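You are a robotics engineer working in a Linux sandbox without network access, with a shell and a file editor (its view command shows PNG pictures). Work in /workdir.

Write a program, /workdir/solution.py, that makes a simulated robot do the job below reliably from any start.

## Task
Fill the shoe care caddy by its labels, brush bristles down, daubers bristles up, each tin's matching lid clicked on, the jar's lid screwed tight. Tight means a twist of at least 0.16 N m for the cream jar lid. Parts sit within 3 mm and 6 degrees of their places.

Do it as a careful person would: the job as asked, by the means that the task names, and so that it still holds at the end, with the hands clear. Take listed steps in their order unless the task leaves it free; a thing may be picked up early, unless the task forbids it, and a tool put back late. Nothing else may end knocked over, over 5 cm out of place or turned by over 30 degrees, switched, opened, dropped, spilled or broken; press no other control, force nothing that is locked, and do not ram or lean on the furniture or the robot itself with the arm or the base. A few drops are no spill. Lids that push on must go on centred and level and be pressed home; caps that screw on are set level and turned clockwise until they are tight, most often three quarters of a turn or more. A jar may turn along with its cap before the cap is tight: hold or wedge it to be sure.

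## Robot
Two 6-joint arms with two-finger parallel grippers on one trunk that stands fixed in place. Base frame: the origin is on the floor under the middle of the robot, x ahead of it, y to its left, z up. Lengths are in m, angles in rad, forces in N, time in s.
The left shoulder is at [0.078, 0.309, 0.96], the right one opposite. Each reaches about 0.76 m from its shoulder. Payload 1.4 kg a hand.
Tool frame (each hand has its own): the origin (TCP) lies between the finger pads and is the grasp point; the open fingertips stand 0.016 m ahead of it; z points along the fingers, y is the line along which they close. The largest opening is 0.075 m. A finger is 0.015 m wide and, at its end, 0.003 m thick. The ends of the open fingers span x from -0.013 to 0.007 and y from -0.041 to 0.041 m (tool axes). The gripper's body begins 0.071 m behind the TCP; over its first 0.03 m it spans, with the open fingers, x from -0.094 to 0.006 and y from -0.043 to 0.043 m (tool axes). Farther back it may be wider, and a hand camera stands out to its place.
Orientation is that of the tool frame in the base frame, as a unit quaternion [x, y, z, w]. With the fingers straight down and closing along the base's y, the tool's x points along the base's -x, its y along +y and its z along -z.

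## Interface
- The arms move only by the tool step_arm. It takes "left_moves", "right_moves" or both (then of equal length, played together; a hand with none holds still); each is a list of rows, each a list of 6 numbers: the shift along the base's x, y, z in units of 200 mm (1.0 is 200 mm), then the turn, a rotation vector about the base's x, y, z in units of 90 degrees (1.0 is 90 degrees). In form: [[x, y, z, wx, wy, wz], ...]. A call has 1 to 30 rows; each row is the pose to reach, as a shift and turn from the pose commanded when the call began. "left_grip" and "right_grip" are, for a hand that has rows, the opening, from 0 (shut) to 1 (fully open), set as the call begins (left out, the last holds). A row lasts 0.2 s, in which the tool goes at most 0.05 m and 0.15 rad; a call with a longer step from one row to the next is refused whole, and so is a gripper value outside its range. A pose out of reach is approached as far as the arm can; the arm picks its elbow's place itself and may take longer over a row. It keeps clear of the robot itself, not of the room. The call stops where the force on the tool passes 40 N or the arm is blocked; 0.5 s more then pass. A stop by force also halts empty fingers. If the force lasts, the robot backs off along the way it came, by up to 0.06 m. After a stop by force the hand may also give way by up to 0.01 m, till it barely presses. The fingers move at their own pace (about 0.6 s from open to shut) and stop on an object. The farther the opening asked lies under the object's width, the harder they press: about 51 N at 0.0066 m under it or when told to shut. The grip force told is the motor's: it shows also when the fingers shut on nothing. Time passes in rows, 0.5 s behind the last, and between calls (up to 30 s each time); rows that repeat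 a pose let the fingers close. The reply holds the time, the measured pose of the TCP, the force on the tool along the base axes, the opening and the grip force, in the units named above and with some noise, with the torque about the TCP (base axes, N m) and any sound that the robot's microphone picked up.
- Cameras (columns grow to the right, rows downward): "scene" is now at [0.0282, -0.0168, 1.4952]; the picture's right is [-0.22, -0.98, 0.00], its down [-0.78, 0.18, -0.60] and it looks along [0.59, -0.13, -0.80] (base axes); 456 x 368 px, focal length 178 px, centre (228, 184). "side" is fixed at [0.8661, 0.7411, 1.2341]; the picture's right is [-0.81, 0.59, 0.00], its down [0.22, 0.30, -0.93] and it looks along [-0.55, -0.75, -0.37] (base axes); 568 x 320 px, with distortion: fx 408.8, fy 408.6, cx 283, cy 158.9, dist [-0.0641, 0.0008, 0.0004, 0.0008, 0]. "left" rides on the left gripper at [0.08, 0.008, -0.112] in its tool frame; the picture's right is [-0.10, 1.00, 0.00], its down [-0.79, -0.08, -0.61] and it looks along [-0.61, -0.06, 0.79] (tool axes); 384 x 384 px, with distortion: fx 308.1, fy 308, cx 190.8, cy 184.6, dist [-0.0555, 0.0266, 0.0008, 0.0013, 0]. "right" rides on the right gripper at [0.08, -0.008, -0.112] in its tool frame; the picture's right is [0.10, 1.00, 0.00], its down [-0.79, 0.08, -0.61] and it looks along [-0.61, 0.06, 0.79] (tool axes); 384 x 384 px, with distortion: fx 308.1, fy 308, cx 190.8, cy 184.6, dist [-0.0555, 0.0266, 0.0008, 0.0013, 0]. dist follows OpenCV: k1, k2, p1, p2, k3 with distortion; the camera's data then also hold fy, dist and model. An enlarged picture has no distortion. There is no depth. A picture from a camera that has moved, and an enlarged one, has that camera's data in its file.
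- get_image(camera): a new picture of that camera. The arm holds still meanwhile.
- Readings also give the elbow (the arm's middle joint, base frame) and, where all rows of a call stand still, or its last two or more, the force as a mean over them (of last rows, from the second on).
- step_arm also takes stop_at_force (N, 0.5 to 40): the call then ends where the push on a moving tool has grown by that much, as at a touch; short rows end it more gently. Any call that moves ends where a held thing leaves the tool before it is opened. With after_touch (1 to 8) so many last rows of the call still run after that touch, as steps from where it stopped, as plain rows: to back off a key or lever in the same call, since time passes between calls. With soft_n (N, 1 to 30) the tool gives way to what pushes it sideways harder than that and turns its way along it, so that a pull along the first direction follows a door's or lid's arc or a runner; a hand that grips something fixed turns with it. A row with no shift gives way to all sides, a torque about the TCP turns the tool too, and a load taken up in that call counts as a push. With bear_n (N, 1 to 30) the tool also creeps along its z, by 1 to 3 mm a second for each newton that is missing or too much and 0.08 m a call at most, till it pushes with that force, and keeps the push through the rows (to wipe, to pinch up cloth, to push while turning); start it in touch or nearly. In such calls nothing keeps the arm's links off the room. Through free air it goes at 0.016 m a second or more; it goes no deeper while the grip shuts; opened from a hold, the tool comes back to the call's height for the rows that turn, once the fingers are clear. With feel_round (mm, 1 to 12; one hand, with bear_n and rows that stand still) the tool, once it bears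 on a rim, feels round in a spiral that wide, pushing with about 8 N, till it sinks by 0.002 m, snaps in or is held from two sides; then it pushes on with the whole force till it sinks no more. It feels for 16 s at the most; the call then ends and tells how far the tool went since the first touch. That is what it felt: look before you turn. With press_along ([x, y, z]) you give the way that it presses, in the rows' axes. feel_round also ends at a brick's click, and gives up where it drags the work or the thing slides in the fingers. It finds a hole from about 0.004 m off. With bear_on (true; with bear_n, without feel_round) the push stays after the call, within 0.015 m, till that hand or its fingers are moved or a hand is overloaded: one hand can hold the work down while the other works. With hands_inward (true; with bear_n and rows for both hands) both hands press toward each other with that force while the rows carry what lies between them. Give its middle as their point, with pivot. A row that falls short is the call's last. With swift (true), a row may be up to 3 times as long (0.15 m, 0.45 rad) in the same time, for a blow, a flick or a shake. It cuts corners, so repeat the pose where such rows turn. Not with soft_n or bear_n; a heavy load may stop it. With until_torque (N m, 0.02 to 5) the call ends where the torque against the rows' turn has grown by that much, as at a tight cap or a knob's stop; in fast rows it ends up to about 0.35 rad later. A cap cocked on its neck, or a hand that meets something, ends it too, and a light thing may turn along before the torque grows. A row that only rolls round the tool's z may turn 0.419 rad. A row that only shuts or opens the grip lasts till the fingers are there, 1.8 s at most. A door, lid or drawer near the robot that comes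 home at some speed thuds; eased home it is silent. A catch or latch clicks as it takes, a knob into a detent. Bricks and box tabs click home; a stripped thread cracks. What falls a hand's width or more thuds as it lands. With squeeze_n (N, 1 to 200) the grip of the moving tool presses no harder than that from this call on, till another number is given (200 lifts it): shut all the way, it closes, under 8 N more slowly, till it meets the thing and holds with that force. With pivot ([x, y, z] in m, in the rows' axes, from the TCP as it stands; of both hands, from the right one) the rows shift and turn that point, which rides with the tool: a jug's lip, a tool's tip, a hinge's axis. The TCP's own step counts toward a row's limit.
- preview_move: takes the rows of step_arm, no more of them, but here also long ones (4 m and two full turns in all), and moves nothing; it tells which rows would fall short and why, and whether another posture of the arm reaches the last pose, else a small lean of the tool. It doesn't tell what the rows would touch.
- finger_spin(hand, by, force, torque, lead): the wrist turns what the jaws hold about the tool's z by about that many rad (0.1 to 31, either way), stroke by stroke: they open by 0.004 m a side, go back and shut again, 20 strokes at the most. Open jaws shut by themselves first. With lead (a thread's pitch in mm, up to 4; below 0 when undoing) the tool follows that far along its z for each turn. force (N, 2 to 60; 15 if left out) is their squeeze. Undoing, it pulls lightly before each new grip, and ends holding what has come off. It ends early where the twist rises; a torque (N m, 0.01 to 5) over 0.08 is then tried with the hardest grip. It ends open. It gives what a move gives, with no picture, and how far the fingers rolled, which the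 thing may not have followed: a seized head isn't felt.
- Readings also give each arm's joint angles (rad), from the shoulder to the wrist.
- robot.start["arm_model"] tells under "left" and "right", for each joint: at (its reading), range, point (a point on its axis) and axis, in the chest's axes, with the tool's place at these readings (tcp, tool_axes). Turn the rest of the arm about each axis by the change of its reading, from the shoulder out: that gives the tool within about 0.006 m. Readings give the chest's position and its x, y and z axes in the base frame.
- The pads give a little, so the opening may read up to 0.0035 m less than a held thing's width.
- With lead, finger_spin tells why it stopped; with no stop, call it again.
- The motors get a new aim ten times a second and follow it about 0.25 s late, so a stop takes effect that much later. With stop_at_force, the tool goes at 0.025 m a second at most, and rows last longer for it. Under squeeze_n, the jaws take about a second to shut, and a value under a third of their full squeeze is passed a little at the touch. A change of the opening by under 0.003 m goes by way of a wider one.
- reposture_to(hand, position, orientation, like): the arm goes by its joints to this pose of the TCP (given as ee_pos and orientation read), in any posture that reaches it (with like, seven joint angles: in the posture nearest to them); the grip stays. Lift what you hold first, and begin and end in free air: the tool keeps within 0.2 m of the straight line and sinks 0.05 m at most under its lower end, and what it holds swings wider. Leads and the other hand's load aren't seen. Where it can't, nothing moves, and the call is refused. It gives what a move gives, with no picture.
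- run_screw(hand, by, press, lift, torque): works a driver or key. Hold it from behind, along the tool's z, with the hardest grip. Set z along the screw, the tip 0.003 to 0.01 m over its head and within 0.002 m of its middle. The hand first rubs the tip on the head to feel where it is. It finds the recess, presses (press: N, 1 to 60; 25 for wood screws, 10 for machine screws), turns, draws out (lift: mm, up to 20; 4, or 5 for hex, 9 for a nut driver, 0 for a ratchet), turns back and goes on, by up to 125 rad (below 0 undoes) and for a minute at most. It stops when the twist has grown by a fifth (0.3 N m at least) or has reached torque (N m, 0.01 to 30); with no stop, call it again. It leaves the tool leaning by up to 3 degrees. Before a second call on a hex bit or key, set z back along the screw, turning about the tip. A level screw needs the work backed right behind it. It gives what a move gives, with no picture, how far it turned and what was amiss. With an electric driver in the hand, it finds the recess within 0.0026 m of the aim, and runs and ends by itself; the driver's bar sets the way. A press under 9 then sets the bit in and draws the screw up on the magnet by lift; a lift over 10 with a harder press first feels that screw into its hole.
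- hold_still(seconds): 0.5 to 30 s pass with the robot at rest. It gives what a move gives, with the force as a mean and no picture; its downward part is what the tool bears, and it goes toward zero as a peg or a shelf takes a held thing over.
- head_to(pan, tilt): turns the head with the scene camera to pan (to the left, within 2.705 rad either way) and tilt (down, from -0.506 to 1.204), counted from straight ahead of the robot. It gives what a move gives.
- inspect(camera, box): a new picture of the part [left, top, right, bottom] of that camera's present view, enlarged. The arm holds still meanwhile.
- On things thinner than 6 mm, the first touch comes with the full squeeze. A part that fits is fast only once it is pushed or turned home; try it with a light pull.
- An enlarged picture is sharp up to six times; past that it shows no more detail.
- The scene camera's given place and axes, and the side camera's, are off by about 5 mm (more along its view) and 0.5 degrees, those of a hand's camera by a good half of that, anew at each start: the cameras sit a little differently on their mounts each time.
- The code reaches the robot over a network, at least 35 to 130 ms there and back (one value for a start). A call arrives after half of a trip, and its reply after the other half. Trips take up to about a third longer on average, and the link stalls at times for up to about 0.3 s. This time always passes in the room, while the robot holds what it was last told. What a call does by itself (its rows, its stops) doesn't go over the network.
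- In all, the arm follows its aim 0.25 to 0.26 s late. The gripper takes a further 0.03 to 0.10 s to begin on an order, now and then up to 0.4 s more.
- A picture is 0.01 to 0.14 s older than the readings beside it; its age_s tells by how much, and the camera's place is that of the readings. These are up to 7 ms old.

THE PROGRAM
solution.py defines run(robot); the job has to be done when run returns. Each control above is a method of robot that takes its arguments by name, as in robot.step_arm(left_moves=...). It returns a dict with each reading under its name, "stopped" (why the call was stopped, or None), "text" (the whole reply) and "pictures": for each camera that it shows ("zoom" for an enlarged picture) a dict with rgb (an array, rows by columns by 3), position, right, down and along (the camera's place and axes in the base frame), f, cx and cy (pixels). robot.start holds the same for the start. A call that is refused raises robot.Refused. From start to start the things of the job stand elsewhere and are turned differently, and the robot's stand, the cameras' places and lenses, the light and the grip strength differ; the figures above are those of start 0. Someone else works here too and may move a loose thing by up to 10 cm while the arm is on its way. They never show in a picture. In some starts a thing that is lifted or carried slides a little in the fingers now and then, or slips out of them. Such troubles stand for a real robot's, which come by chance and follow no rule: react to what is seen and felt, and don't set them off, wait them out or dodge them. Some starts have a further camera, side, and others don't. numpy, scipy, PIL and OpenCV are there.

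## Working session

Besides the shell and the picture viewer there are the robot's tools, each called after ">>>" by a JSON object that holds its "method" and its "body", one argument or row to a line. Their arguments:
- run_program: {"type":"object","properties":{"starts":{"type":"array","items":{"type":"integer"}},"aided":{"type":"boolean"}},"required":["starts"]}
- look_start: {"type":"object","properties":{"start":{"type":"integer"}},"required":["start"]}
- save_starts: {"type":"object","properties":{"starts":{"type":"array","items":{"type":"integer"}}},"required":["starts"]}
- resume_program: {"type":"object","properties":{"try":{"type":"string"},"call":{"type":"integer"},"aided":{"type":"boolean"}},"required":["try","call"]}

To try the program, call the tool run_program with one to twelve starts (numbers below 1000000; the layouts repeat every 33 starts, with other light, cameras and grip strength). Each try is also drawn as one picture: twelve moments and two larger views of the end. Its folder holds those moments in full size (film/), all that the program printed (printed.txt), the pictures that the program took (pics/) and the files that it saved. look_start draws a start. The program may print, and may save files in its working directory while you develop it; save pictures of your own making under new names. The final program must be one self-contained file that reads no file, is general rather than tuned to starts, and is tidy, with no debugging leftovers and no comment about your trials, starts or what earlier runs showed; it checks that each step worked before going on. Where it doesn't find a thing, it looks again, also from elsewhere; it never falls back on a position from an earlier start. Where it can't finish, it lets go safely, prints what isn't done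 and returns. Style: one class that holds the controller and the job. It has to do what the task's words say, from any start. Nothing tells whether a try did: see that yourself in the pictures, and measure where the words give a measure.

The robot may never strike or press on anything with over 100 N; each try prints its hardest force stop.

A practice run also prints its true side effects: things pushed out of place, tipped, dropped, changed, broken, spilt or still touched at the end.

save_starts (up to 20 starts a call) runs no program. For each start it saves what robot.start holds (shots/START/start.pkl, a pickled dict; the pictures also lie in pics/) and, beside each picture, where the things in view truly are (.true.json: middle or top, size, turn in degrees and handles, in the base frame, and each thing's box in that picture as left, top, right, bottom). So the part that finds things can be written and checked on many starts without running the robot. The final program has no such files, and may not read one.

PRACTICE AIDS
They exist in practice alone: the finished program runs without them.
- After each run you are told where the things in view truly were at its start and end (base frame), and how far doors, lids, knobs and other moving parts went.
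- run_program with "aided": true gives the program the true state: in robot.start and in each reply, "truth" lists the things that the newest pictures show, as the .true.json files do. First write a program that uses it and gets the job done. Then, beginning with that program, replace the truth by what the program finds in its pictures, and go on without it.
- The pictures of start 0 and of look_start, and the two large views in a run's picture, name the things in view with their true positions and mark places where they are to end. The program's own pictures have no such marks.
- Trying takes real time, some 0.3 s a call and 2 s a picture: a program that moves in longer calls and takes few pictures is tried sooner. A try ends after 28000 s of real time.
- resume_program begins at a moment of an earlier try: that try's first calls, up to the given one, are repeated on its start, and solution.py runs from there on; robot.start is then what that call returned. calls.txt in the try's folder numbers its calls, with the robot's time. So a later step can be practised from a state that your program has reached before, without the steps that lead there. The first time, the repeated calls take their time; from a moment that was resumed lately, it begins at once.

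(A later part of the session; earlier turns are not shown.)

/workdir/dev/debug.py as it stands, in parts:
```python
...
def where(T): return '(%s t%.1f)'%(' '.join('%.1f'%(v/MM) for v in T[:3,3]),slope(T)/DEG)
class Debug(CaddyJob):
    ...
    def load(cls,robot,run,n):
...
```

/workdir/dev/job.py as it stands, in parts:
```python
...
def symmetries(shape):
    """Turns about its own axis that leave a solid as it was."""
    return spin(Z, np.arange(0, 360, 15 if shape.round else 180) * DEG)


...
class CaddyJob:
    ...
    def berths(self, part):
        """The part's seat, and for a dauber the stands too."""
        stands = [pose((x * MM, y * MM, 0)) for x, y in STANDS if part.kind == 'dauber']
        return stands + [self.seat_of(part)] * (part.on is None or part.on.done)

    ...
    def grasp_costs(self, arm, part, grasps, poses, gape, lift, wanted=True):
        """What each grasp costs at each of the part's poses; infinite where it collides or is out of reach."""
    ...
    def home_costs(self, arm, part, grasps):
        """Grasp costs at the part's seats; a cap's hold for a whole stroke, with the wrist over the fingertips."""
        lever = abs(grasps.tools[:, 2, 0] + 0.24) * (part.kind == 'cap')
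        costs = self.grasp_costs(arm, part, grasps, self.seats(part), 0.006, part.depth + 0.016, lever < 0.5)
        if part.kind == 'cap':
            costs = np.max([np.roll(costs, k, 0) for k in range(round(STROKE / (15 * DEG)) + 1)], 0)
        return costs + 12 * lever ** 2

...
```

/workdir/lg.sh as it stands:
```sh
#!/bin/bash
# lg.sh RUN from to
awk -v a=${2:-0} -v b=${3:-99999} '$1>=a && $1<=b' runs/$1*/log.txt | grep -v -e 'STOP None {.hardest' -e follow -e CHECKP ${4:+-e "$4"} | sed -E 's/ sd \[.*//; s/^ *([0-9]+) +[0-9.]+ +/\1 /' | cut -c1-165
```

```bash
cd /workdir; cat src/f_plan.py; cat dev/debug.py
```

```text
    # ------------------------------------------------------------ planning

    def clearance(self, arm, q, opening, without=(), load=None):
        """The least room round the arm at each row of motor angles; load is (shape, pose in the tool)."""
        opening = np.broadcast_to(opening, len(q))
        if len(q) > 2000:
            return np.concatenate([self.clearance(arm, q[k:k + 2000], opening[k:k + 2000], without, load)
                                   for k in range(0, len(q), 2000)])
        _, elbow, wrist, _, tool = self.links_at(arm, q)
        spread = opening[:, None, None] / 2 * Y
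        fingers = FINGER_BALLS[:, :3] + spread
        groups = [(tool, fingers, FINGER_BALLS), (tool, fingers * (1, -1, 1), FINGER_BALLS),
                  (tool, BODY_BALLS[:, :3], BODY_BALLS), (wrist, WRIST_BALLS[:, :3], WRIST_BALLS),
                  (elbow, FOREARM_BALLS[:, :3], FOREARM_BALLS)]
        if load:
            skin = apply(load[1], load[0].hull[::len(load[0].hull) // 60 + 1])
            groups.append((tool, skin, np.zeros((len(skin), 4))))
        centres = np.concatenate([apply(T, points) for T, points, _ in groups], 1)
        radii = np.concatenate([balls[:, 3] for _, _, balls in groups])
        low, high = (centres - radii[:, None]).min(1) - 0.02, (centres + radii[:, None]).max(1) + 0.02
        room = np.minimum((box_distance(apply(inv(self.base), centres), TRUNK) - radii).min(1), 0.02)
        for box in np.vstack([GROUND, KEEP_OUT]):
            near = (room > -GRAZE) & (low < box[1::2]).all(1) & (high > box[::2]).all(1)
            room[near] = np.minimum(room[near], (box_distance(centres[near], [box]) - radii).min(1))
        for shape, T in self.solids(*without):
            hull = apply(T, shape.hull)
            near = (room > -GRAZE) & (low < hull.max(0)).all(1) & (high > hull.min(0)).all(1)
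            margin = radii + 0.005 * (middle(shape, T)[2] - hull[:, 2].min() > 3 * shape.half.min())
            room[near] = np.minimum(room[near], (shape_distance(shape, T, centres[near]) - margin).min(1))
        return room

    @staticmethod
    def backed(tool, shape, T):
        """Tool poses drawn back from a grasp, within the fingers' plane, till the tips clear the solid."""
        closing, up = tool[..., :3, 1], way_up(tool)
        way = unit(up - (up * closing).sum(-1, keepdims=True) * closing - tool[..., :3, 2])
        top = (apply(T, shape.hull[::3]) * way[..., None, :]).sum(-1).max(-1)
        nip = (apply(tool, NIP[None])[..., 0, :] * way).sum(-1)
        return pose(way * np.clip(top - nip + 0.016, 0.035, 0.06)[..., None]) @ tool

    def grasp_costs(self, arm, part, grasps, poses, gape, lift, wanted=True):
        """What each grasp costs at each of the part's poses; infinite where it collides or is out of reach."""
        tools = poses[..., None, :, :] @ grasps.tools
        index = np.nonzero((tools[..., 2, 2] < 0.1) & (abs(tools[..., 2, 1]) < 0.45) & wanted)
        tool = tools[index]
        opening = np.minimum(grasps.widths[index[-1]] + np.broadcast_to(gape, len(poses))[index[0]], FULL_OPENING)
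        q = self.motors_for(arm, tool)
        room, spare = np.full(len(q), 0.02), joint_room(q)
        shut = grasps.widths[index[-1]] - 0.005
        closing = norm(poses[..., :2, 3] - self.seat_of(part)[:2, 3]).max() < 0.03
        without = (part, part.on) if closing else (part,)
        for stage, width in ((tool, opening), (tool, shut), (pose(lift * way_up(tool)) @ tool, opening),
                             (self.backed(tool, part.shape, poses[index[:-1]]), opening)):
            alive = np.nonzero((room > -GRAZE) & (spare > -0.015))[0]
            there = q[alive] if stage is tool else self.motors_for(arm, stage[alive])
            spare[alive] = np.minimum(spare[alive], joint_room(there))
            there, alive = there[spare[alive] > -0.015], alive[spare[alive] > -0.015]
            room[alive] = np.minimum(room[alive], self.clearance(arm, there, width[alive], without))
        cost = (0.5 * (1 + tool[:, 2, 2]) + 3 * abs(tool[:, 2, 1]) + 0.04 * q[:, 5] ** 2
                + 0.3 * (q[:, 4] - np.pi / 2) ** 2 + 6 * np.maximum(q[:, 0] - 0.9, 0)
                + 0.8 * np.exp(-np.maximum(room, -GRAZE) / 0.0015) + 0.8 * np.exp(-np.maximum(spare, 0) / 0.07)
                + 200 * np.maximum(-spare, 0) + 0.8 * np.exp((np.cos(q[:, 2] - 0.24) - 0.976) / 0.08))
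        costs = np.full(tools.shape[:-2], np.inf)
        costs[index] = np.where((room > -GRAZE) & (spare > -0.015), cost, np.inf)
        return costs

    def home_costs(self, arm, part, grasps):
        """Grasp costs at the part's seats; a cap's hold for a whole stroke, with the wrist over the fingertips."""
        lever = abs(grasps.tools[:, 2, 0] + 0.24) * (part.kind == 'cap')
        costs = self.grasp_costs(arm, part, grasps, self.seats(part), 0.006, part.depth + 0.016, lever < 0.5)
        if part.kind == 'cap':
            costs = np.max([np.roll(costs, k, 0) for k in range(round(STROKE / (15 * DEG)) + 1)], 0)
        return costs + 12 * lever ** 2

    @staticmethod
    def seat_of(part):
        """Where the part belongs: in its slot, or on the part that it closes."""
        return part.seat if part.on is None else part.on.seat @ pose((part.on.shape.height - part.depth) * Z)

    def seats(self, part):
        """The poses in which the part may go to its place; the brush may lean, which lengthens the arm's reach."""
        leans, _ = leanings((4, 7, 10) if part.kind == 'brush' else (), X, 5 * MM)
        return (self.seat_of(part) @ symmetries(part.shape)[:, None] @ leans).reshape(-1, 4, 4)

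    def seated(self, part, leeway=1.0):
        """Whether the part lies at its place."""
        if part.pose is None:
            return False
        miss = gap(self.seat_of(part) @ symmetries(part.shape), part.pose)
        yaw = 0 if part.shape.round else abs(miss[:, 5]).min()
        worst = max(norm(miss[0, :2]) / 0.0035, abs(miss[0, 2]) / 0.0028, max(slope(part.pose), yaw) / (5 * DEG))
        return bool(worst < leeway)

    def rest_stations(self, part, lying=False):
        """Free places where the part can be put down for a new grasp: upright, and if asked on its side too."""
        shape, stations = part.shape, self.berths(part)[:2 * (part.kind == 'dauber')]
        upright, on_side, _ = (turns[::2] for turns in resting_turns(shape))
        for spots, turns in ((REST_SPOTS, upright[:len(upright) * (not stations)]), (REST_SPOTS[:6], on_side[:99 * lying])):
            poses = (pose(spots)[:, None] @ turns).reshape(-1, 4, 4)
            hull = apply(poses, shape.hull)
            poses = raised(poses, -hull[..., 2].min(1, initial=1.0))
            stations += list(poses[box_distance(apply(poses, shape.hull), FIXTURES).min(1) > 3 * MM])
        return np.array([T for T in stations if all(shape_distance(other, place, apply(T, shape.hull)).min() > 0.012
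                                                    for other, place in self.solids(part))]).reshape(-1, 4, 4)

    @staticmethod
    def drops(part, stations, level=False):
        """Poses in which the part may be let go at each station, level or a little tipped; and their costs."""
        tips, angles = leanings(() if level or part.kind == 'dauber' else (10, 18) if part.on else (12,), Y, 0)
        poses = np.concatenate([stations @ tip for tip in tips], 1)
        return raised(poses, -apply(poses, part.shape.hull)[..., 2].min(-1)), np.repeat(3 * angles, stations.shape[1])

    def plan(self, part):
        """The first move of the cheapest way to bring the part home, directly or by putting it down on the way."""
        same, seats, grasps = symmetries(part.shape), self.seats(part), part.grasps
        homes = np.array([self.home_costs(arm, part, grasps) for arm in self.arms])
        home = homes.min(1) + part.penalty
        if part.on is not None and self.seated(part, 2) and (part.kind == 'cap' or part.failures % 2):
            a, g = np.unravel_index(np.argmin(home + grasps.costs), home.shape)
            seat = seats[homes[a, :, g].argmin()]
            return self.move(part, home[a, g], a, g, seat, np.eye(4), 0.012, seat, True)

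        axis, height = X, 0.7 * part.shape.height
        if part.kind == 'block':
            axis, height = np.eye(3)[abs(part.pose[2, :3]).argmax()], part.shape.height / 2
        leans, angles = leanings(ASKEW.get(part.kind, ()), axis, height)
        starts, angles = (part.pose @ same[:, None] @ leans).reshape(-1, 4, 4), np.tile(angles, len(same))
        gapes = 0.016 + 0.025 * angles
        takes = np.array([self.grasp_costs(arm, part, grasps, starts, gapes, part.lift) for arm in self.arms])
        takes += 4 * angles[:, None]
        take = takes.min(1) + grasps.costs + part.penalty

        def first_move(onward, goal, is_home):
            a, s, g = np.unravel_index(np.argmin(take[:, None] + onward), onward.shape)
            k = takes[a, :, g].argmin()
            return self.move(part, take[a, g] + onward[a, s, g], a, g, part.pose @ same[k // len(leans)],
                             leans[k % len(leans)], gapes[k], goal(a, s, g), is_home)

        best = first_move(homes, lambda a, s, g: seats[s], True)
        if best and best.cost < 2.2 or not (np.isfinite(take).any() and np.isfinite(home).any()):
            return best
        for lying, relays in ((False, 1), (True, 1), (True, 3)):
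            stations = self.rest_stations(part, lying)[:, None] @ same[::1 + 2 * lying * part.shape.round]
            if not len(stations):
                continue
            drops, tipping = self.drops(part, stations, lying)
            spare = (np.arange(len(grasps.costs)) % 2 == 0) & (grasps.costs < 0.25) & (relays > 1)
            drop, again = (np.array([self.grasp_costs(arm, part, grasps, poses, 0.014, part.lift, np.isfinite(c) | spare)
                                     for arm, c in zip(self.arms, costs)])
                           for poses, costs in ((drops, take), (stations, home)))
            drop += tipping[:, None]
            onward = home
            for _ in range(relays + 1):
                via = drop.min(2) + (again.min(2) + grasps.costs + onward[:, None]).min((0, 2))[:, None] + 1.0
                onward = np.minimum(home, via.min(1))
            relay = first_move(via, lambda a, s, g: drops[s, drop[a, s, :, g].argmin()], False)
            best = min(filter(None, (best, relay)), key=lambda move: move.cost, default=None)
            if best and best.cost < take.min() + home.min() + 6:
                break
        return best

    def move(self, part, cost, a, g, start, lean, gape, goal, home):
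        """One carrying of a part: by which arm and grasp, from where and how far askew, to where."""
        if np.isfinite(cost):
            width = part.grasps.widths[g]
            return Record(part=part, cost=cost, arm=self.arms[a], index=a, grasp=part.grasps.tools[g], width=width,
                          opening=min(width + gape, FULL_OPENING), start=start, lean=lean, goal=goal, home=home)

    def lifted(self, arm, q, height):
        """Motor angles with the tool at least this high, drawn in or out as far as the arm's reach asks."""
        tool = self.tool_at(arm, q)
        rise = height - tool[2, 3]
        if rise < 0.004:
            return q
        outward = unit((tool[:3, 3] - (self.base @ arm.stand)[:3, 3]) * (1, 1, 0))
        shifts = rise * (Z + np.array([0, -0.25, 0.25, -0.5, 0.5, -1, 1])[:, None] * outward)
        options = self.motors_for(arm, pose(shifts) @ tool)
        options = options[joint_room(options) > 0]
        return options[0] if len(options) else np.clip(q - [0, rise / 0.4, 0, 0, 0, 0], JOINT_LOW, JOINT_HIGH)

    def ways(self, arm, goal):
        """Waypoints of ever higher ways to the goal: straight across, tucked in, and round by random poses."""
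        yield [arm.q, goal]
        for height in (0.06, 0.075, 0.09, 0.11, 0.135, 0.17, 0.21):
            up, down = ([q, self.lifted(arm, q, min(height, self.tool_at(arm, q)[2, 3] + 0.04)), self.lifted(arm, q, height)]
                        for q in (arm.q, goal))
            yield up + down[::-1]
            for tucked, turned in ((up[-1], down[-1]), (down[-1], up[-1])):
                yield [*up, np.r_[turned[0], tucked[1:]], *down[::-1]]
            tools = self.tool_at(arm, up[-1] + self.random.uniform(0.25, 0.75, (40, 1)) * (down[-1] - up[-1]))
            tools[:, 2, 3] = height
            scatter = np.array([0.07, 0.03, 0, 0.1, 0.3, 0.5]) * np.linspace(0.4, 1.2, 40)[:, None]
            vias = self.motors_for(arm, moved(tools, self.random.normal(size=(40, 6)) * scatter))
            for via in vias[joint_room(vias) > 0][:20 if arm.held or height > 0.15 else 0]:
                yield [*up, via, *down[::-1]]

    def route(self, arm, goal, opening, without=()):
        """A clear path of motor angles to the goal, as low as may be and over the table; None if there is none."""
        load = (arm.held.shape, arm.hold) if arm.held else None
        without = (*without, arm.held)
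        best = (-np.inf, None)
        for way in self.ways(arm, goal):
            legs = [np.linspace(a, b, int(max(abs(b - a) / [0.05, 0.05, 0.06, 0.08, 0.08, 0.11])) + 2)[1:]
                    for a, b in zip(way, way[1:]) if (a != b).any()]
            path = np.vstack([arm.q, *legs])
            fine = np.insert(path, np.arange(1, len(path)), (path[1:] + path[:-1]) / 2, axis=0)
            room = self.clearance(arm, fine, opening, without, load)
            places = self.tool_at(arm, fine)[:, :3, 3]
            if load:
                room = np.minimum(room, 0.2 * (places[:, 0] - TABLE[0] + 0.02))
            gone = np.r_[0, np.cumsum(norm(np.diff(places, axis=0)))]
            needed = np.minimum(0.014, np.minimum(room[0] + 0.2 * gone, room[-1] + 0.2 * (gone[-1] - gone)) - MM)
            spare = (room - needed).min()
            if spare > best[0] and room.min() > min(room[0], room[-1], 0.005) - 0.003:
                best = (spare, legs)
            if spare >= 0:
                break
        return best[1]

    def travel(self, arm, goal, opening=None, without=()):
        """Moves the arm to motor angles by a clear route, after parking the other one."""
        for other in self.arms:
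            if other is not arm and norm(other.q - PARKED) > 0.15:
                self.follow(other, PARKED)
        return self.follow(arm, goal, opening, without)

    def follow(self, arm, goal, opening=None, without=()):
        if goal is arm.q or not joint_room(goal) > -0.03:
            return goal is arm.q
        legs = self.route(arm, goal, max(opening or 0, arm.opening), without)
        if legs is None:
            return False
        options = {} if opening is None else {f'{arm.name}_grip': min(opening / FULL_OPENING, 1.0)}
        if len(legs) > 1 and not self.glide(arm, np.vstack([[*leg, leg[-1]] for leg in legs[:-1]]), rest=0, **options):
            return False
        return self.glide(arm, np.linspace(arm.q, goal, len(legs[-1]) + 1)[1:], rest=2, **options)

"""Development wrapper: logs to files, keeps pictures with overlays, checkpoints for resume_program."""
from dbg import *
import os, traceback
def f6(g): return '[%s | %s]'%(' '.join('%.1f'%(v/MM) for v in g[:3]),' '.join('%.1f'%(v/DEG) for v in g[3:]))
def where(T): return '(%s t%.1f)'%(' '.join('%.1f'%(v/MM) for v in T[:3,3]),slope(T)/DEG)
class Debug(CaddyJob):
    def __init__(self,robot):
        super().__init__(robot); self.n=0; self.nv=0; self.fresh(robot)
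    def fresh(self,robot):
        self.robot=robot; self.t0=time.time(); self.start_no=int(os.getcwd().split('start')[-1].split('_')[0]) if 'start' in os.getcwd() else getattr(self,'start_no',0)
        os.makedirs('views',exist_ok=True)
    def log(self,*a):
        with open('log.txt','a') as f: print('%4d %6.1f'%(self.n,self.reply.get('clock',0) or 0),*a,file=f)
    def save(self,name=None):
        d={k:v for k,v in vars(self).items() if k!='robot'}; d['reply']={k:v for k,v in self.reply.items() if k!='pictures'}
        pickle.dump(d,open('state%d.pkl'%self.n,'wb')); self.log('CHECKPOINT',self.n,name or '')
    @classmethod
    def load(cls,robot,run,n):
        J=cls.__new__(cls); vars(J).update(pickle.load(open(glob.glob(f'/workdir/runs/{run}/state{n}.pkl')[0],'rb'))); J.fresh(robot)
        new=all_parts(); J.searches=getattr(J,'searches',0)
        for p in J.parts:
            if not hasattr(p,'placed'): p.placed=p.done
        for a in J.arms:
            if not hasattr(a,'sag'): a.sag=SAG.copy()
            if not hasattr(a,'kick'): a.kick=np.tile(KICK_THRESHOLD,(2,1)); a.lead=np.tile(FRICTION_LEAD,(2,1))
        for p,q in zip(J.parts,new):
            for k,v in vars(q).items():
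                if k in ('shape','grasps','seat','depth') or not hasattr(p,k): setattr(p,k,v)
        return J
    def call(self,control,**kw):
        last=self.reply
        r=super().call(control,**kw); self.n+=1
        if 'clock' not in r: r['clock']=last.get('clock')
        odd=[k for k in r if not k.startswith(('left_','right_','chest','head')) and k not in ('clock','stopped','text','pictures','truth','taken') and 'joints allow' not in k and 'of its own' not in k and 'so far' not in k]
        if getattr(self,'verbose',0): self.log('TEXT',control,[k+':'+str(r[k])[:150] for k in r if 'joints allow' in k or 'of its own' in k],[a.q/DEG for a in self.arms][self.verbose-1])
        if r.get('stopped') or odd: self.log('  CALL',control,{k:v for k,v in kw.items() if 'moves' not in k},'STOP',r.get('stopped'),{k:r[k] for k in odd})
        if r.get('truth'): self.truth={**getattr(self,'truth',{}),**{t['name']:t for t in (r['truth']['things'] if isinstance(r['truth'],dict) else r['truth'])}}
        return r
    def true_middle(self,p):
        t=getattr(self,'truth',{}).get(NAMES[p.name])
        return None if t is None else (np.array(t['centre'])-caddy_xy(self.start_no),t['tilt'],t['yaw'])
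    def truth_gap(self,p):
        t=self.true_middle(p)
        return '' if t is None or p.pose is None else 'true %s t%s y%s est-true %s'%((t[0]/MM).round(),t[1],t[2],((middle(p.shape,p.pose)-t[0])/MM).round(1))
    def keep(self,view,tag=''):
        self.nv+=1; v=Record(**{**vars(view),'image':np.clip(view.image,0,255).round().astype(np.uint8)})
        pickle.dump(dict(view=v,tag=tag,n=self.n,poses={p.name:p.pose for p in self.parts},truth=getattr(self,'truth',None),held=[a.held and a.held.name for a in self.arms]),open('views/%03d.pkl'%self.nv,'wb'))
        return self.nv
    def calibrate(self,arm,view):
        before=self.tool_at(arm); fit=super().calibrate(arm,view)
        self.log(' cal',arm.name,'v%d'%self.keep(view),'sup %.2f n %d'%(fit.support,fit.count),'jump',f6(gap(before,self.tool_at(arm))),'sd',f6(np.sqrt(np.diag(fit.covariance))))
        return fit
    def settle(self,arm,goal,*a,**k):
        n=self.n; ok=super().settle(arm,goal,*a,**k)
        hold=a[1] if len(a)>1 else pose(NIP)
        if self.n>n or k.get('tries')==0: self.log(' settle %.1f'%ok,'in',self.n-n,'miss',f6(gap(goal,self.tool_at(arm)@hold)))
        return ok
    def follow(self,arm,goal,*a,**k):
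        ok=super().follow(arm,goal,*a,**k)
        self.log(' follow',arm.name,ok,'dq',((arm.q-goal)/DEG).round(1)); return ok
    def located(self,view,part,T,sigma,others=()):
        fit=super().located(view,part,T,sigma,others)
        if view.hand: self.log(' located',part.name,'merit %.2f sup %.2f n %d'%(fit.merit,fit.support,fit.count),f6(gap(T,fit.pose)),where(fit.pose))
        return fit
    def look_at_hold(self,arm,*a,**k):
        h=arm.hold; fit=super().look_at_hold(arm,*a,**k)
        self.log(' hold',arm.held.name,'sup %.2f n %d'%(fit.support,fit.count),'change',f6(gap(h,arm.hold)),where(arm.held.pose),self.truth_gap(arm.held)); return fit
    def grip(self,arm,opening,*a,**k):
        super().grip(arm,opening,*a,**k); self.log(' grip %.1f -> %.1f'%(opening/MM,arm.opening/MM),self.reply[arm.name+'_grip_force'])
    def plan(self,part):
        t=time.time(); m=super().plan(part); self.log('PLAN',part.name,descr(self,part,m),'%.1fs'%(time.time()-t)); return m
    def lower(self,arm,goal,*a,**k):
        h=super().lower(arm,goal,*a,**k); self.log(' lower stopped %.1f above'%(h/MM),where(self.tool_at(arm)@arm.hold),'F',arm.force,arm.moment); return h
    def photos(self,arm,p,tag):
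        c=middle(p.shape,p.pose); stand=(self.base@arm.stand)[:3,3]; head=np.arctan2(c[1]-stand[1],c[0]-stand[0])
        for roll,pitch,d in ((0,-37,.14),(0,0,.12),(80,10,.12),(-80,10,.12),(0,25,.12),(-70,-15,.13)):
            R=spin(Z,head+roll*DEG)@spin(Y,pitch*DEG)@FINGERS_DOWN
            cam=R@arm.mount; sight=unit(cam[:3,2]-.22*cam[:3,1])
            for dd in (d+.06,d+.09,d+.12):
                tool=pose(c-sight*dd-cam[:3,3])@R; q=self.motors_for(arm,tool)
                if joint_room(q)>.03 and self.clearance(arm,q[None],FULL_OPENING)[0]>.012: break
            else: continue
            if not self.travel(arm,q,FULL_OPENING): continue
            self.call('hold_still',seconds=1.0)
            v=self.look(arm); z=self.hand_view(arm,apply(pose(c),np.array([[a,b,e] for a in(-1,1) for b in(-1,1) for e in(-1,1)])*max(p.shape.half.max(),p.shape.height/2)*.9))
            z.camera=v.camera; self.log('photo',tag,self.keep(z,'photo '+tag))
    def kick(self,arm,step):
        q=arm.q; ok=super().kick(arm,step)
        with open('kicks.txt','a') as f: print(self.n,arm.name[0],' '.join('J%d %.2f/%.2f'%(j+1,step[j]/DEG,(arm.q-q)[j]/DEG) for j in range(6) if step[j] or abs(arm.q-q)[j]>.08*DEG),'sag',arm.sag[1:4]/DEG,file=f)
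        return ok
    def enter(self,arm,mouth):
        ok=super().enter(arm,mouth); self.log(' enter',ok,f6(gap(mouth,self.tool_at(arm)@arm.hold)),'F',arm.force); return ok
    def overview(self):
        v=super().overview(); self.lastover=self.keep(v,'overview'); return v
    def find_parts(self,view,wanted):
        t=time.time(); old={p.name:p.pose for p in wanted}; found=[]; sg=self.sightings
        def rec(*a): r=sg(*a); found.extend(r); return r
        self.sightings=rec; super().find_parts(view,wanted); del self.sightings
        for p in wanted:
            m=[f.merit for f in found if f.pose is p.pose]; tm=self.true_middle(p)
            e=None if p.pose is None or tm is None else (middle(p.shape,p.pose)-tm[0])/MM
            bad=p.pose is None or (e is not None and (norm(e)>3.5 or abs(slope(p.pose)/DEG-tm[1])>6))
            self.log(' FOUND!' if bad else ' found','v%d'%self.nv,p.name,'none (%.2f)'%max([f.merit for f in found if f.part is p]+[0]) if p.pose is None else 'm %.2f %s'%(m[0],where(p.pose)),self.truth_gap(p))
    def perform(self,move):
        p=move.part; self.save('MOVE %s %s'%(p.name,descr(self,p,move))); f=p.failures; n=self.n
        super().perform(move)
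        self.log('RESULT',p.name,descr(self,p,move),'DONE' if p.done else 'FAILED' if p.failures>f else 'lost' if p.pose is None else 'moved','calls',self.n-n,'' if p.pose is None else where(p.pose),self.truth_gap(p))
    def pick(self,move):
        ok=super().pick(move); self.log(' pick',ok); return ok
    def holding(self,arm):
        p=arm.held; ok=super().holding(arm)
        if p and not ok: self.log(' DROPPED',p.name,where(self.tool_at(arm)))
        return ok
    def press(self,arm,seat,force,turns=(0,)):
        ok=super().press(arm,seat,force,turns)
        self.log(' press ask %.0f a%.0f'%(force,turns[-1]/DEG),'F',arm.force,'Mz',arm.moment[2],f6(gap(seat@spin(Z,-turns[-1]),self.tool_at(arm)@arm.hold))); return ok
    def screw_on(self,arm,seat):
        def rel():
            self.call('inspect',camera='scene',box=[0,0,456,368]); T=getattr(self,'truth',None)
            return T and T['shoe cream jar']['yaw']-T['cream jar lid']['yaw']
        a=rel(); ok=super().screw_on(arm,seat); b=rel()
        self.log('SCREW',ok,'drag',arm.drag,'rel',a is not None and (b-a-200)%360+200); return ok
    def free_hands(self):
        self.log('CRASH recover',getattr(self,'trace','')); super().free_hands()
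    def stow_all(self):
        try: super().stow_all()
        except Exception: self.trace=traceback.format_exc(); raise
    def go(self):
        try: self.work()
        except Exception: self.log('CRASH',traceback.format_exc()); print('CRASH')
        self.log('END real %.0f s'%(time.time()-self.t0),'cpu %.0f'%time.process_time(),'undone',[p.name for p in self.parts if not p.done])
class Dropper(Debug):
    """Lets chosen parts fall in mid-carry, to try the recovery."""
    def choose(self,names):
        self.rng=np.random.default_rng(self.start_no+1000); self.to_drop=set(names); return self
    def follow(self,arm,goal,opening=None,without=()):
        p=arm.held
        if p and p.name in self.to_drop and joint_room(goal)>-.03:
            legs=self.route(arm,goal,arm.opening,without)
            if legs is not None and sum(map(len,legs))>5:
                self.to_drop.discard(p.name); path=np.vstack(legs); k=int(self.rng.integers(2,len(path)-1))
                self.glide(arm,path[:k],rest=0)
                self.glide(arm,path[k:k+3],rest=0,**{arm.name+'_grip':min(1,(arm.opening+.008)/FULL_OPENING)})
                self.log('FORCED drop',p.name,where(self.tool_at(arm)@arm.hold))
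                self.grip(arm,0,rows=6); return False
        return super().follow(arm,goal,opening,without)
```

```bash
cd /workdir; awk 'length>120 {print FILENAME":"FNR": "length}' src/*.py; grep -E 'RESULT|FOUND!|DROPPED' runs/051_start216/log.txt | cut -c1-200
```

```text
src/b_tables.py:3: 121
src/b_tables.py:84: 121
src/d_survey.py:75: 121
src/d_survey.py:96: 122
src/f_plan.py:98: 124
src/f_plan.py:148: 121
src/f_plan.py:185: 125
src/g_job.py:67: 123
src/g_job.py:226: 121
  66  165.9 RESULT suede block rr7.1@130L22(-100,-293,t90) moved calls 25 (-98.7 -293.5 12.4 t89.7) true [ -98. -309.   13.] t90 y-179.0 est-true [-0.5 -1.5 -0.5]
  91  221.4 RESULT suede block rr2.4@55(-127,60,t0) moved calls 21 (-126.3 63.4 -0.2 t0.3) true [-127.   62.   17.] t0 y-30.0 est-true [ 0.7  1.4 -0.2]
 155  315.2 RESULT suede block rH0.6@10 DONE calls 58 (63.9 -21.0 10.2 t0.0) true [ 64. -21.  27.] t0 y90.0 est-true [-0.1 -0.   0.2]
 193  381.2 RESULT brush rH0.7@30 DONE calls 33 (63.8 82.4 10.2 t0.0) true [63. 81. 28.] t0 y89.0 est-true [0.8 1.4 0.7]
 223  437.1 RESULT black tin lH0.1@10 DONE calls 25 (-36.5 111.0 10.3 t0.0) true [-37. 111.  24.] t0 y81.0 est-true [ 0.5  0.  -0.3]
 265  517.1 RESULT black lid rH0.4@0 DONE calls 36 (-36.5 111.0 25.5 t0.0) true [-35. 112.  33.] t0 y120.0 est-true [-1.5 -1.  -0. ]
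 299  576.0 RESULT brown tin lH0.1@10 DONE calls 29 (-36.5 37.0 10.3 t0.0) true [-35.  37.  24.] t0 y9.0 est-true [-1.5 -0.  -0.3]
 333  640.9 RESULT brown lid rH0.1@5 DONE calls 28 (-36.5 37.0 25.5 t0.0) true [-36.  36.  33.] t0 y114.0 est-true [-0.5  1.  -0. ]
 376  708.4 RESULT red tin lH0.3@15 DONE calls 38 (-36.5 -37.0 10.3 t0.0) true [-36. -36.  24.] t0 y127.0 est-true [-0.5 -1.  -0.3]
 414  773.5 RESULT red lid rH0.1@0 DONE calls 33 (-36.5 -37.0 25.5 t0.0) true [-36. -37.  33.] t0 y-19.0 est-true [-0.5 -0.  -0. ]
 455  841.1 RESULT cream jar lH1.8@60 DONE calls 36 (-36.5 -111.0 10.3 t0.0) true [ -36. -111.   36.] t0 y-153.0 est-true [-0.5  0.   0.3]
 482  910.1 RESULT jar lid lr1.4@0(-127,60,t0) moved calls 21 (-125.8 59.2 -0.1 t0.4) true [-126.   59.    8.] t0 y122.0 est-true [ 0.2  0.1 -0.1]
 561 1043.0 RESULT jar lid rH0.3@10 DONE calls 73 (-36.5 -111.0 49.8 t0.0) true [ -36. -110.   58.] t0 y168.0 est-true [-0.5 -1.  -0.2]
 598 1098.6 RESULT black dauber lr2.8@10(10,190,t0) moved calls 32 (10.3 189.6 0.1 t0.9) true [  9. 190.  50.] t0 y-89.0 est-true [ 0.5 -0.3 -0.9]
 638 1156.0 RESULT black dauber lr2.8@10(10,190,t0) moved calls 35 (10.1 190.1 0.3 t0.9) true [  9. 190.  50.] t0 y-89.0 est-true [ 0.4  0.2 -0.7]
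 669 1208.4 RESULT black dauber lr2.8@10(10,190,t0) moved calls 25 (9.5 190.2 0.3 t0.5) true [  9. 190.  50.] t0 y-90.0 est-true [ 0.1  0.2 -0.7]
 720 1279.1 RESULT black dauber lr2.8@10(10,190,t0) moved calls 45 (9.4 189.7 0.2 t0.4) true [  9. 190.  50.] t0 y-105.0 est-true [ 0.2 -0.1 -0.8]
 756 1336.7 RESULT black dauber lr2.8@10(10,190,t0) moved calls 30 (10.5 189.5 -0.1 t1.0) true [  9. 190.  50.] t0 y-89.0 est-true [ 0.7 -0.5 -1.1]
 787 1389.4 RESULT black dauber lr2.8@10(10,190,t0) moved calls 25 (10.6 189.9 0.4 t0.1) true [ 11. 190.  50.] t0 y-105.0 est-true [-0.5 -0.  -0.6]
 822 1446.0 RESULT black dauber rH2.3@60 DONE calls 30 (65.5 -73.8 10.0 t0.0) true [ 66. -74.  60.] t0 y166.0 est-true [-0.5  0.2 -1. ]
 859 1519.4 RESULT white dauber rH0.2@30 DONE calls 31 (65.5 -123.8 10.0 t0.0) true [  66. -124.   60.] t0 y-32.0 est-true [-0.5  0.2 -1. ]
```

```bash
cd /workdir; grep -E 'RESULT|FOUND!|DROPPED' runs/051_start226/log.txt | cut -c1-200; ls runs/051_start226 | head -50; head -c 1500 runs/051_start226/printed.txt
```

```text
  62  145.9 RESULT suede block rH0.7@-15 DONE calls 31 (63.9 -21.0 10.2 t0.0) true [ 64. -21.  27.] t0 y-90.0 est-true [-0.1 -0.   0.2]
  99  203.3 RESULT brush rH0.2@15 DONE calls 32 (63.8 82.4 10.2 t0.0) true [66. 84. 28.] t0 y90.0 est-true [-2.2 -1.6  0.7]
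 127  248.3 RESULT black tin lr2.9@-45(-60,270,t12) lost calls 23  
 161  305.0 RESULT black tin lH0.1@0 DONE calls 29 (-36.5 111.0 10.3 t0.0) true [-37. 111.  24.] t0 y-145.0 est-true [ 0.5  0.  -0.3]
 198  373.3 RESULT black lid rH0.4@-10 DONE calls 31 (-36.5 111.0 25.5 t0.0) true [-37. 111.  33.] t0 y32.0 est-true [ 0.5  0.  -0. ]
 230  427.6 RESULT brown tin lH0.1@0 DONE calls 27 (-36.5 37.0 10.3 t0.0) true [-36.  37.  24.] t0 y-34.0 est-true [-0.5 -0.  -0.3]
 254  477.2 RESULT brown lid rr3.7@-40L8(-127,-240,t10) moved calls 19 (-129.4 -239.8 0.1 t0.1) true [-129. -240.    8.] t0 y-148.0 est-true [-0.4  0.2 -0.4]
 292  539.0 RESULT brown lid rH0.1@0 DONE calls 34 (-36.5 37.0 25.5 t0.0) true [-37.  37.  33.] t0 y-160.0 est-true [ 0.5 -0.  -0. ]
 322  589.7 RESULT red tin lH0.3@10 DONE calls 25 (-36.5 -37.0 10.3 t0.0) true [-36. -37.  24.] t0 y159.0 est-true [-0.5 -0.  -0.3]
 354  639.8 RESULT red lid rH0.1@0 DONE calls 27 (-36.5 -37.0 25.5 t0.0) true [-36. -38.  33.] t0 y-119.0 est-true [-0.5  1.  -0. ]
 389  694.5 RESULT cream jar lH0.5@35 DONE calls 30 (-36.5 -111.0 10.3 t0.0) true [ -35. -112.   36.] t0 y-12.0 est-true [-1.5  1.   0.3]
 428  759.4 RESULT black dauber lH0.2@35 DONE calls 34 (65.5 -73.8 10.0 t0.0) true [ 66. -74.  60.] t0 y-112.0 est-true [-0.5  0.2 -1. ]
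 468  830.6 RESULT white dauber rH0.4@-20 FAILED calls 34 (66.1 -127.5 9.8 t2.1) true [  66. -124.   60.] t0 y-126.0 est-true [-0.1 -1.7 -1.3]
 495  885.0 RESULT jar lid lr5.3@-50L8(-127,180,t18) moved calls 23 (-130.9 180.1 0.5 t0.1) true [-131.  180.    8.] t0 y103.0 est-true [0.1 0.2 0.5]
 569 1007.9 RESULT jar lid rH1.8@15 DONE calls 70 (-36.5 -111.0 49.8 t0.0) true [ -36. -110.   58.] t0 y75.0 est-true [-0.5 -1.  -0.2]
calls.txt
film
film.png
kicks.txt
log.txt
pics
printed.txt
solution.py
state104.pkl
state132.pkl
state167.pkl
state203.pkl
state235.pkl
state258.pkl
state297.pkl
state31.pkl
state327.pkl
state359.pkl
state394.pkl
state434.pkl
state472.pkl
state499.pkl
state67.pkl
views
The caddy is filled and all lids are on.
```

```bash
cd /workdir; grep -E 'PLAN|MOVE' runs/051_start216/log.txt | tail -30 | cut -c1-160; ./lg.sh 051_start216 560 600; cat dev/dbg.py | head -60; cat dev/t7.py
```

```text
 270  525.9 PLAN brown tin lH0.1@10 0.4s
 270  525.9 CHECKPOINT 270 MOVE brown tin lH0.1@10
 305  590.7 PLAN brown lid rH0.1@5 3.3s
 305  590.7 CHECKPOINT 305 MOVE brown lid rH0.1@5
 338  649.5 PLAN red tin lH0.3@15 0.9s
 338  649.5 CHECKPOINT 338 MOVE red tin lH0.3@15
 381  718.2 PLAN red lid rH0.1@0 0.8s
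 381  718.2 CHECKPOINT 381 MOVE red lid rH0.1@0
 419  781.5 PLAN cream jar lH1.8@60 0.4s
 419  781.5 CHECKPOINT 419 MOVE cream jar lH1.8@60
 461  857.4 PLAN jar lid lr1.4@0(-127,60,t0) 26.3s
 461  857.4 CHECKPOINT 461 MOVE jar lid lr1.4@0(-127,60,t0)
 488  924.3 PLAN jar lid rH0.3@10 1.4s
 488  924.3 CHECKPOINT 488 MOVE jar lid rH0.3@10
 566 1050.8 PLAN black dauber lr2.8@10(10,190,t0) 0.4s
 566 1050.8 CHECKPOINT 566 MOVE black dauber lr2.8@10(10,190,t0)
 603 1106.4 PLAN black dauber lr2.8@10(10,190,t0) 0.3s
 603 1106.4 CHECKPOINT 603 MOVE black dauber lr2.8@10(10,190,t0)
 644 1168.2 PLAN black dauber lr2.8@10(10,190,t0) 0.3s
 644 1168.2 CHECKPOINT 644 MOVE black dauber lr2.8@10(10,190,t0)
 675 1220.5 PLAN black dauber lr2.8@10(10,190,t0) 0.3s
 675 1220.5 CHECKPOINT 675 MOVE black dauber lr2.8@10(10,190,t0)
 726 1291.3 PLAN black dauber lr2.8@10(10,190,t0) 0.3s
 726 1291.3 CHECKPOINT 726 MOVE black dauber lr2.8@10(10,190,t0)
 762 1348.8 PLAN black dauber lr2.8@10(10,190,t0) 0.3s
 762 1348.8 CHECKPOINT 762 MOVE black dauber lr2.8@10(10,190,t0)
 792 1397.2 PLAN black dauber rH2.3@60 0.3s
 792 1397.2 CHECKPOINT 792 MOVE black dauber rH2.3@60
 828 1459.7 PLAN white dauber rH0.2@30 0.2s
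 828 1459.7 CHECKPOINT 828 MOVE white dauber rH0.2@30
561 cal right v81 sup 0.72 n 198 jump [-0.9 -0.3 0.0 | -0.2 -0.0 0.0]
561 located jar lid merit 1.78 sup 0.76 n 68 [-1.1 1.0 2.7 | 0.1 1.0 -0.0] (-36.6 -110.6 50.8 t1.1)
561 RESULT jar lid rH0.3@10 DONE calls 73 (-36.5 -111.0 49.8 t0.0) true [ -36. -110.   58.] t0 y168.0 est-true [-0.5 -1.  -0.2]
566 PLAN black dauber lr2.8@10(10,190,t0) 0.4s
570 cal left v83 sup 0.76 n 97 jump [-1.0 -1.4 0.1 | 0.1 0.1 -0.2]
570 located black dauber merit 1.35 sup 0.65 n 88 [0.4 -0.7 0.3 | -0.4 -0.5 -0.0] (10.4 190.0 0.4 t0.6)
572 settle 0.3 in 2 miss [0.4 0.1 -2.2 | -0.0 0.8 0.1]
574 grip 0.0 -> 23.2 51.9
574 pick True
578 cal left v84 sup 0.75 n 89 jump [0.7 0.7 0.1 | 0.0 -0.0 0.2]
578 hold black dauber sup 0.62 n 119 change [0.5 -0.7 -0.2 | 0.3 0.2 -0.1] (13.0 188.4 43.4 t0.5) true [ 13. 189.  93.] t1 y-90.0 est-true [-0.2 -0.1 -0.6]
586 settle 0.6 in 8 miss [-0.1 -0.2 0.1 | -0.2 -0.1 0.5]
588 cal left v85 sup 0.78 n 82 jump [0.2 1.0 -0.3 | -0.0 0.0 0.1]
588 hold black dauber sup 0.59 n 119 change [-0.2 0.0 -0.1 | 0.0 -0.2 -0.0] (11.9 190.1 29.4 t0.4) true [ 12. 191.  79.] t1 y-89.0 est-true [-0.3 -0.6 -0.6]
588 settle 1.6 in 0 miss [0.2 0.7 -0.1 | -0.3 -0.2 0.5]
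589 settle 0.6 in 1 miss [-0.1 -0.3 -0.1 | -0.4 -0.2 1.4]
590 enter True [-0.8 -0.2 -5.8 | -0.1 0.9 1.4] F [-0.1  0.   0.6]
592 lower stopped 0.1 above (9.2 189.9 0.1 t0.2) F [ 3.6 -1.3  4. ] [0.03 0.04 0.  ]
596 grip 38.2 -> 37.9 0.0
598 cal left v86 sup 0.78 n 96 jump [-0.2 -0.4 0.2 | 0.0 0.0 0.0]
598 located black dauber merit 1.31 sup 0.64 n 88 [0.7 0.1 -0.1 | -0.1 -1.0 -0.0] (10.3 189.6 0.1 t0.9)
598 RESULT black dauber lr2.8@10(10,190,t0) moved calls 32 (10.3 189.6 0.1 t0.9) true [  9. 190.  50.] t0 y-89.0 est-true [ 0.5 -0.3 -0.9]
import sys; sys.path.insert(0,'/workdir/dev')
from job import *
import pickle, glob, json, time
from PIL import Image
np.set_printoptions(precision=2,suppress=True,linewidth=170)
def blank():
    J=CaddyJob.__new__(CaddyJob); J.random=np.random.default_rng(0); return J
def campose(p): return frame(p['position'],p['right'],p['down'],p['along'])
def dots(im,uv,sc,col=(0,255,255),r=1.0):
    for u in (uv+.5)*sc-.5:
        if abs(u).max()<5000: cv2.circle(im,(int(u[0]*16),int(u[1]*16)),int(16*r),col,-1,cv2.LINE_AA,4)
def draw(v,P,sc=2,col=(0,255,255)):
    im=cv2.resize(np.clip(v.image,0,255).astype(np.uint8),None,fx=sc,fy=sc,interpolation=cv2.INTER_CUBIC)
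    if len(P): dots(im,CaddyJob.project(v,P),sc,col)
    return im
def sheet(ims,cols,out='/workdir/v.png',sc=1):
    h=max(i.shape[0] for i in ims); w=max(i.shape[1] for i in ims); M=np.zeros((h*((len(ims)+cols-1)//cols),w*min(cols,len(ims)),3),np.uint8)
    for k,i in enumerate(ims): M[k//cols*h:k//cols*h+i.shape[0],k%cols*w:k%cols*w+i.shape[1]]=i
    if sc!=1: M=cv2.resize(M,None,fx=sc,fy=sc,interpolation=cv2.INTER_AREA)
    Image.fromarray(M).save(out)
def mount0(g):
    al=np.array([-.609,-.0597*g,.791]); ri=np.array([-.0975*g,.9952,0]); return frame([.0802,.008*g,-.1116],ri,np.cross(al,ri),al)
def things(s):
    T={}
    for f in glob.glob(f'/workdir/shots/{s%33}/pics/*.true.json'):
        for t in json.load(open(f))['things']: T[t['name']]=t
    return T
NAMES={'black tin':'black wax tin','brown tin':'brown wax tin','red tin':'red wax tin','black lid':'black wax lid','brown lid':'brown wax lid','red lid':'red wax lid','cream jar':'shoe cream jar','jar lid':'cream jar lid','brush':'horsehair brush','suede block':'suede block','black dauber':'black dauber','white dauber':'white dauber'}
CAD={0:(535,-200),10:(385,-50),16:(485,-100),19:(385,-50),28:(385,-50)}
def caddy_xy(s):
    s%=33
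    return np.array([*CAD[s],761])/1000 if s in CAD else np.array([*things(s)['shoe care caddy']['centre'][:2],.761])
def job(s=0):
    return CaddyJob(Record(start=pickle.load(open(f'/workdir/shots/{s%33}/start.pkl','rb'))))
def overlay(J,v,sc=1.5,parts=None):
    P=[np.zeros((0,3))]
    for p in parts or J.parts:
        if p.pose is not None:
            E=outline(p.shape,p.pose,v.camera[:3,3]); P.append(E.points[J.visible(v,E.points,[(p.shape,p.pose)])])
    return draw(v,np.vstack(P),sc)
def seed_truth(J,s,T=None,parts=None):
    T=T or things(s)
    for p in parts or J.parts:
        t=T[NAMES[p.name]]; c=np.array(t['centre'])-caddy_xy(s); sh=p.shape
        if t['tilt']>60:
            R=spin(X,-np.pi/2) if p.kind=='jar' else spin(Z,(t['yaw']+90)*DEG)@spin(Y,np.pi/2)@spin(Z,np.pi/2)
            p.pose=pose(c)@R@pose(-sh.height/2*Z); continue
        P=pose(c,t['yaw']*DEG*Z)@pose(-sh.height/2*Z)
        if t['tilt']>3:
            over=np.maximum(BOARD[0:4:2]-c[:2],c[:2]-BOARD[1:4:2]); k=over.argmax(); way=np.sign(c[k])*(X,Y)[k]
            if over.min()>-.008: way=unit(np.sign(c)*[1,1,0])
            P=pose(c,np.cross(Z,way)*t['tilt']*DEG)@pose(-c)@P
        p.pose=P
def descr(J,p,m):
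    if m is None: return 'NONE'
    g=m.grasp; pitch=np.degrees(np.arctan2(-g[2,0],-g[2,2]))
    return f"{m.arm.name[0]}{'H' if m.home else 'r'}{m.cost:.1f}@{pitch:.0f}"+(f"L{norm(gap(np.eye(4),m.lean)[3:])/DEG:.0f}" if norm(gap(np.eye(4),m.lean)[3:])>.01 else '')+(f"l{slope(m.goal)/DEG:.0f}" if m.home and slope(m.goal)>.01 else '')+('' if m.home else f"({m.goal[0,3]*1000:.0f},{m.goal[1,3]*1000:.0f},t{slope(m.goal)/DEG:.0f})")
from dbg import *
import multiprocessing as mp
S=[int(a) for a in sys.argv[1:]] or range(33)
def one(s):
    J=job(s); J.base=pose(-caddy_xy(s)); seed_truth(J,s); t0=time.time(); line=''
    for a in J.arms: a.q=PARKED
    todo=list(J.parts)
    for rnd in range(2):
      for p in list(todo):
        if p.on is not None and not p.on.done: continue
        L=[]
        for k in range(4):
            m=J.plan(p); L.append(descr(J,p,m))
            if m is None: break
            p.pose=J.seat_of(p) if m.home else resting(p.shape,m.goal) if p.kind!='dauber' else m.goal
            if m.home: p.done=True; todo.remove(p); break
        if len(L)>(2 if p.kind=='cap' else 1) or m is None or m.cost>2: line+=f" {p.name}:"+'>'.join(L)+';'
    return ' '.join(map(str,(s,'%.0fs'%(time.time()-t0),line,'LEFT' if todo else '',[p.name for p in todo] or '')))
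with mp.Pool(2) as P:
    for l in P.imap(one,S): print(l,flush=True)
```

```bash
cd /workdir; cat > dev/t50.py <<'E'
from debug import *
import tempfile; os.chdir(tempfile.mkdtemp())
run,ns=sys.argv[1],sys.argv[2:]
for n in ns:
    J=Debug.load(None,run,int(n)); J.log=lambda *a:None
    p=[p for p in J.parts if p.name=='black dauber'][0]
    print(n,where(p.pose),J.base[:3,3],[ (q.name,where(q.pose)) for q in J.parts if q.kind=='dauber'])
    same=symmetries(p.shape)
    for name,P in (('meas',p.pose),('stand0',J.berths(p)[0]),('stand1',J.berths(p)[1])):
        for arm in J.arms:
            home=J.home_costs(arm,p,p.grasps).min(0)
            for gape in (.016,.014):
                take=J.grasp_costs(arm,p,p.grasps,P@same,gape,p.lift).min(0)
                pit=np.degrees(np.arctan2(-p.grasps.tools[:,2,0],-p.grasps.tools[:,2,2]))
                print(name,arm.name,gape,'take',{int(round(a)):round(b,1) for a,b in zip(pit,take) if np.isfinite(b)} if arm.name=='right' else np.isfinite(take).sum())
            if name=='meas': print('   home',{int(round(a)):round(b,1) for a,b in zip(pit,home) if np.isfinite(b)})
E
cd dev; python t50.py 051_start216 603 2>&1 | sed 's/np.float64//g'
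```

```text
603 (10.3 189.6 0.1 t0.9) [-0.45  0.04 -0.77] [('black dauber', '(10.3 189.6 0.1 t0.9)'), ('white dauber', '(-30.5 197.2 -0.1 t0.3)')]
meas left 0.016 take 25
meas left 0.014 take 31
   home {75: (6.7), 70: (0.8), 65: (0.3), 60: (0.3), 55: (0.2), 50: (0.2), 45: (0.2), 40: (0.2)}
meas right 0.016 take {65: (4.5), 60: (4.8), 55: (5.0), 50: (5.9), 45: (6.6), 40: (15.0), 35: (18.0), -30: (4.8), -35: (5.4), -40: (5.8), -45: (6.1)}
meas right 0.014 take {65: (2.6), 60: (2.7), 55: (2.9), 50: (3.6), 45: (4.3), 40: (8.2), 35: (9.8), -30: (3.2), -35: (3.5), -40: (3.7), -45: (3.9)}
   home {85: (20.7), 80: (0.7), 75: (0.5), 70: (0.4), 65: (0.4), 60: (0.3), 55: (0.2), 50: (0.2), 45: (0.2), 40: (0.1), 35: (0.1), 30: (0.1), 25: (0.0), 20: (0.0), 15: (0.0), 10: (0.1), 5: (0.5), 0: (0.3), -5: (0.2), -10: (0.2), -15: (0.2), -20: (0.2), -25: (0.2), -30: (0.3), -35: (0.3), -40: (0.4), -45: (0.4), -50: (0.5), -55: (1.5)}
stand0 left 0.016 take 31
stand0 left 0.014 take 32
stand0 right 0.016 take {65: (2.4), 60: (2.5), 55: (2.8), 50: (3.7), 45: (4.5), 40: (6.2), 35: (7.1), -30: (3.7), -35: (3.9), -40: (4.1), -45: (5.7)}
stand0 right 0.014 take {65: (1.5), 60: (1.5), 55: (1.6), 50: (2.2), 45: (2.8), 40: (3.4), 35: (4.2), -30: (2.6), -35: (2.7), -40: (2.8), -45: (4.4)}
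stand1 left 0.016 take 28
stand1 left 0.014 take 28
stand1 right 0.016 take {75: (4.4), 70: (3.1), 65: (3.1), 60: (3.1), 55: (3.0), 50: (2.9), 45: (2.7), 40: (2.5), 35: (2.4), 30: (3.1), 25: (6.1)}
stand1 right 0.014 take {75: (4.4), 70: (3.1), 65: (3.1), 60: (3.1), 55: (3.0), 50: (2.9), 45: (2.7), 40: (2.5), 35: (2.4), 30: (3.1), 25: (6.1)}
```

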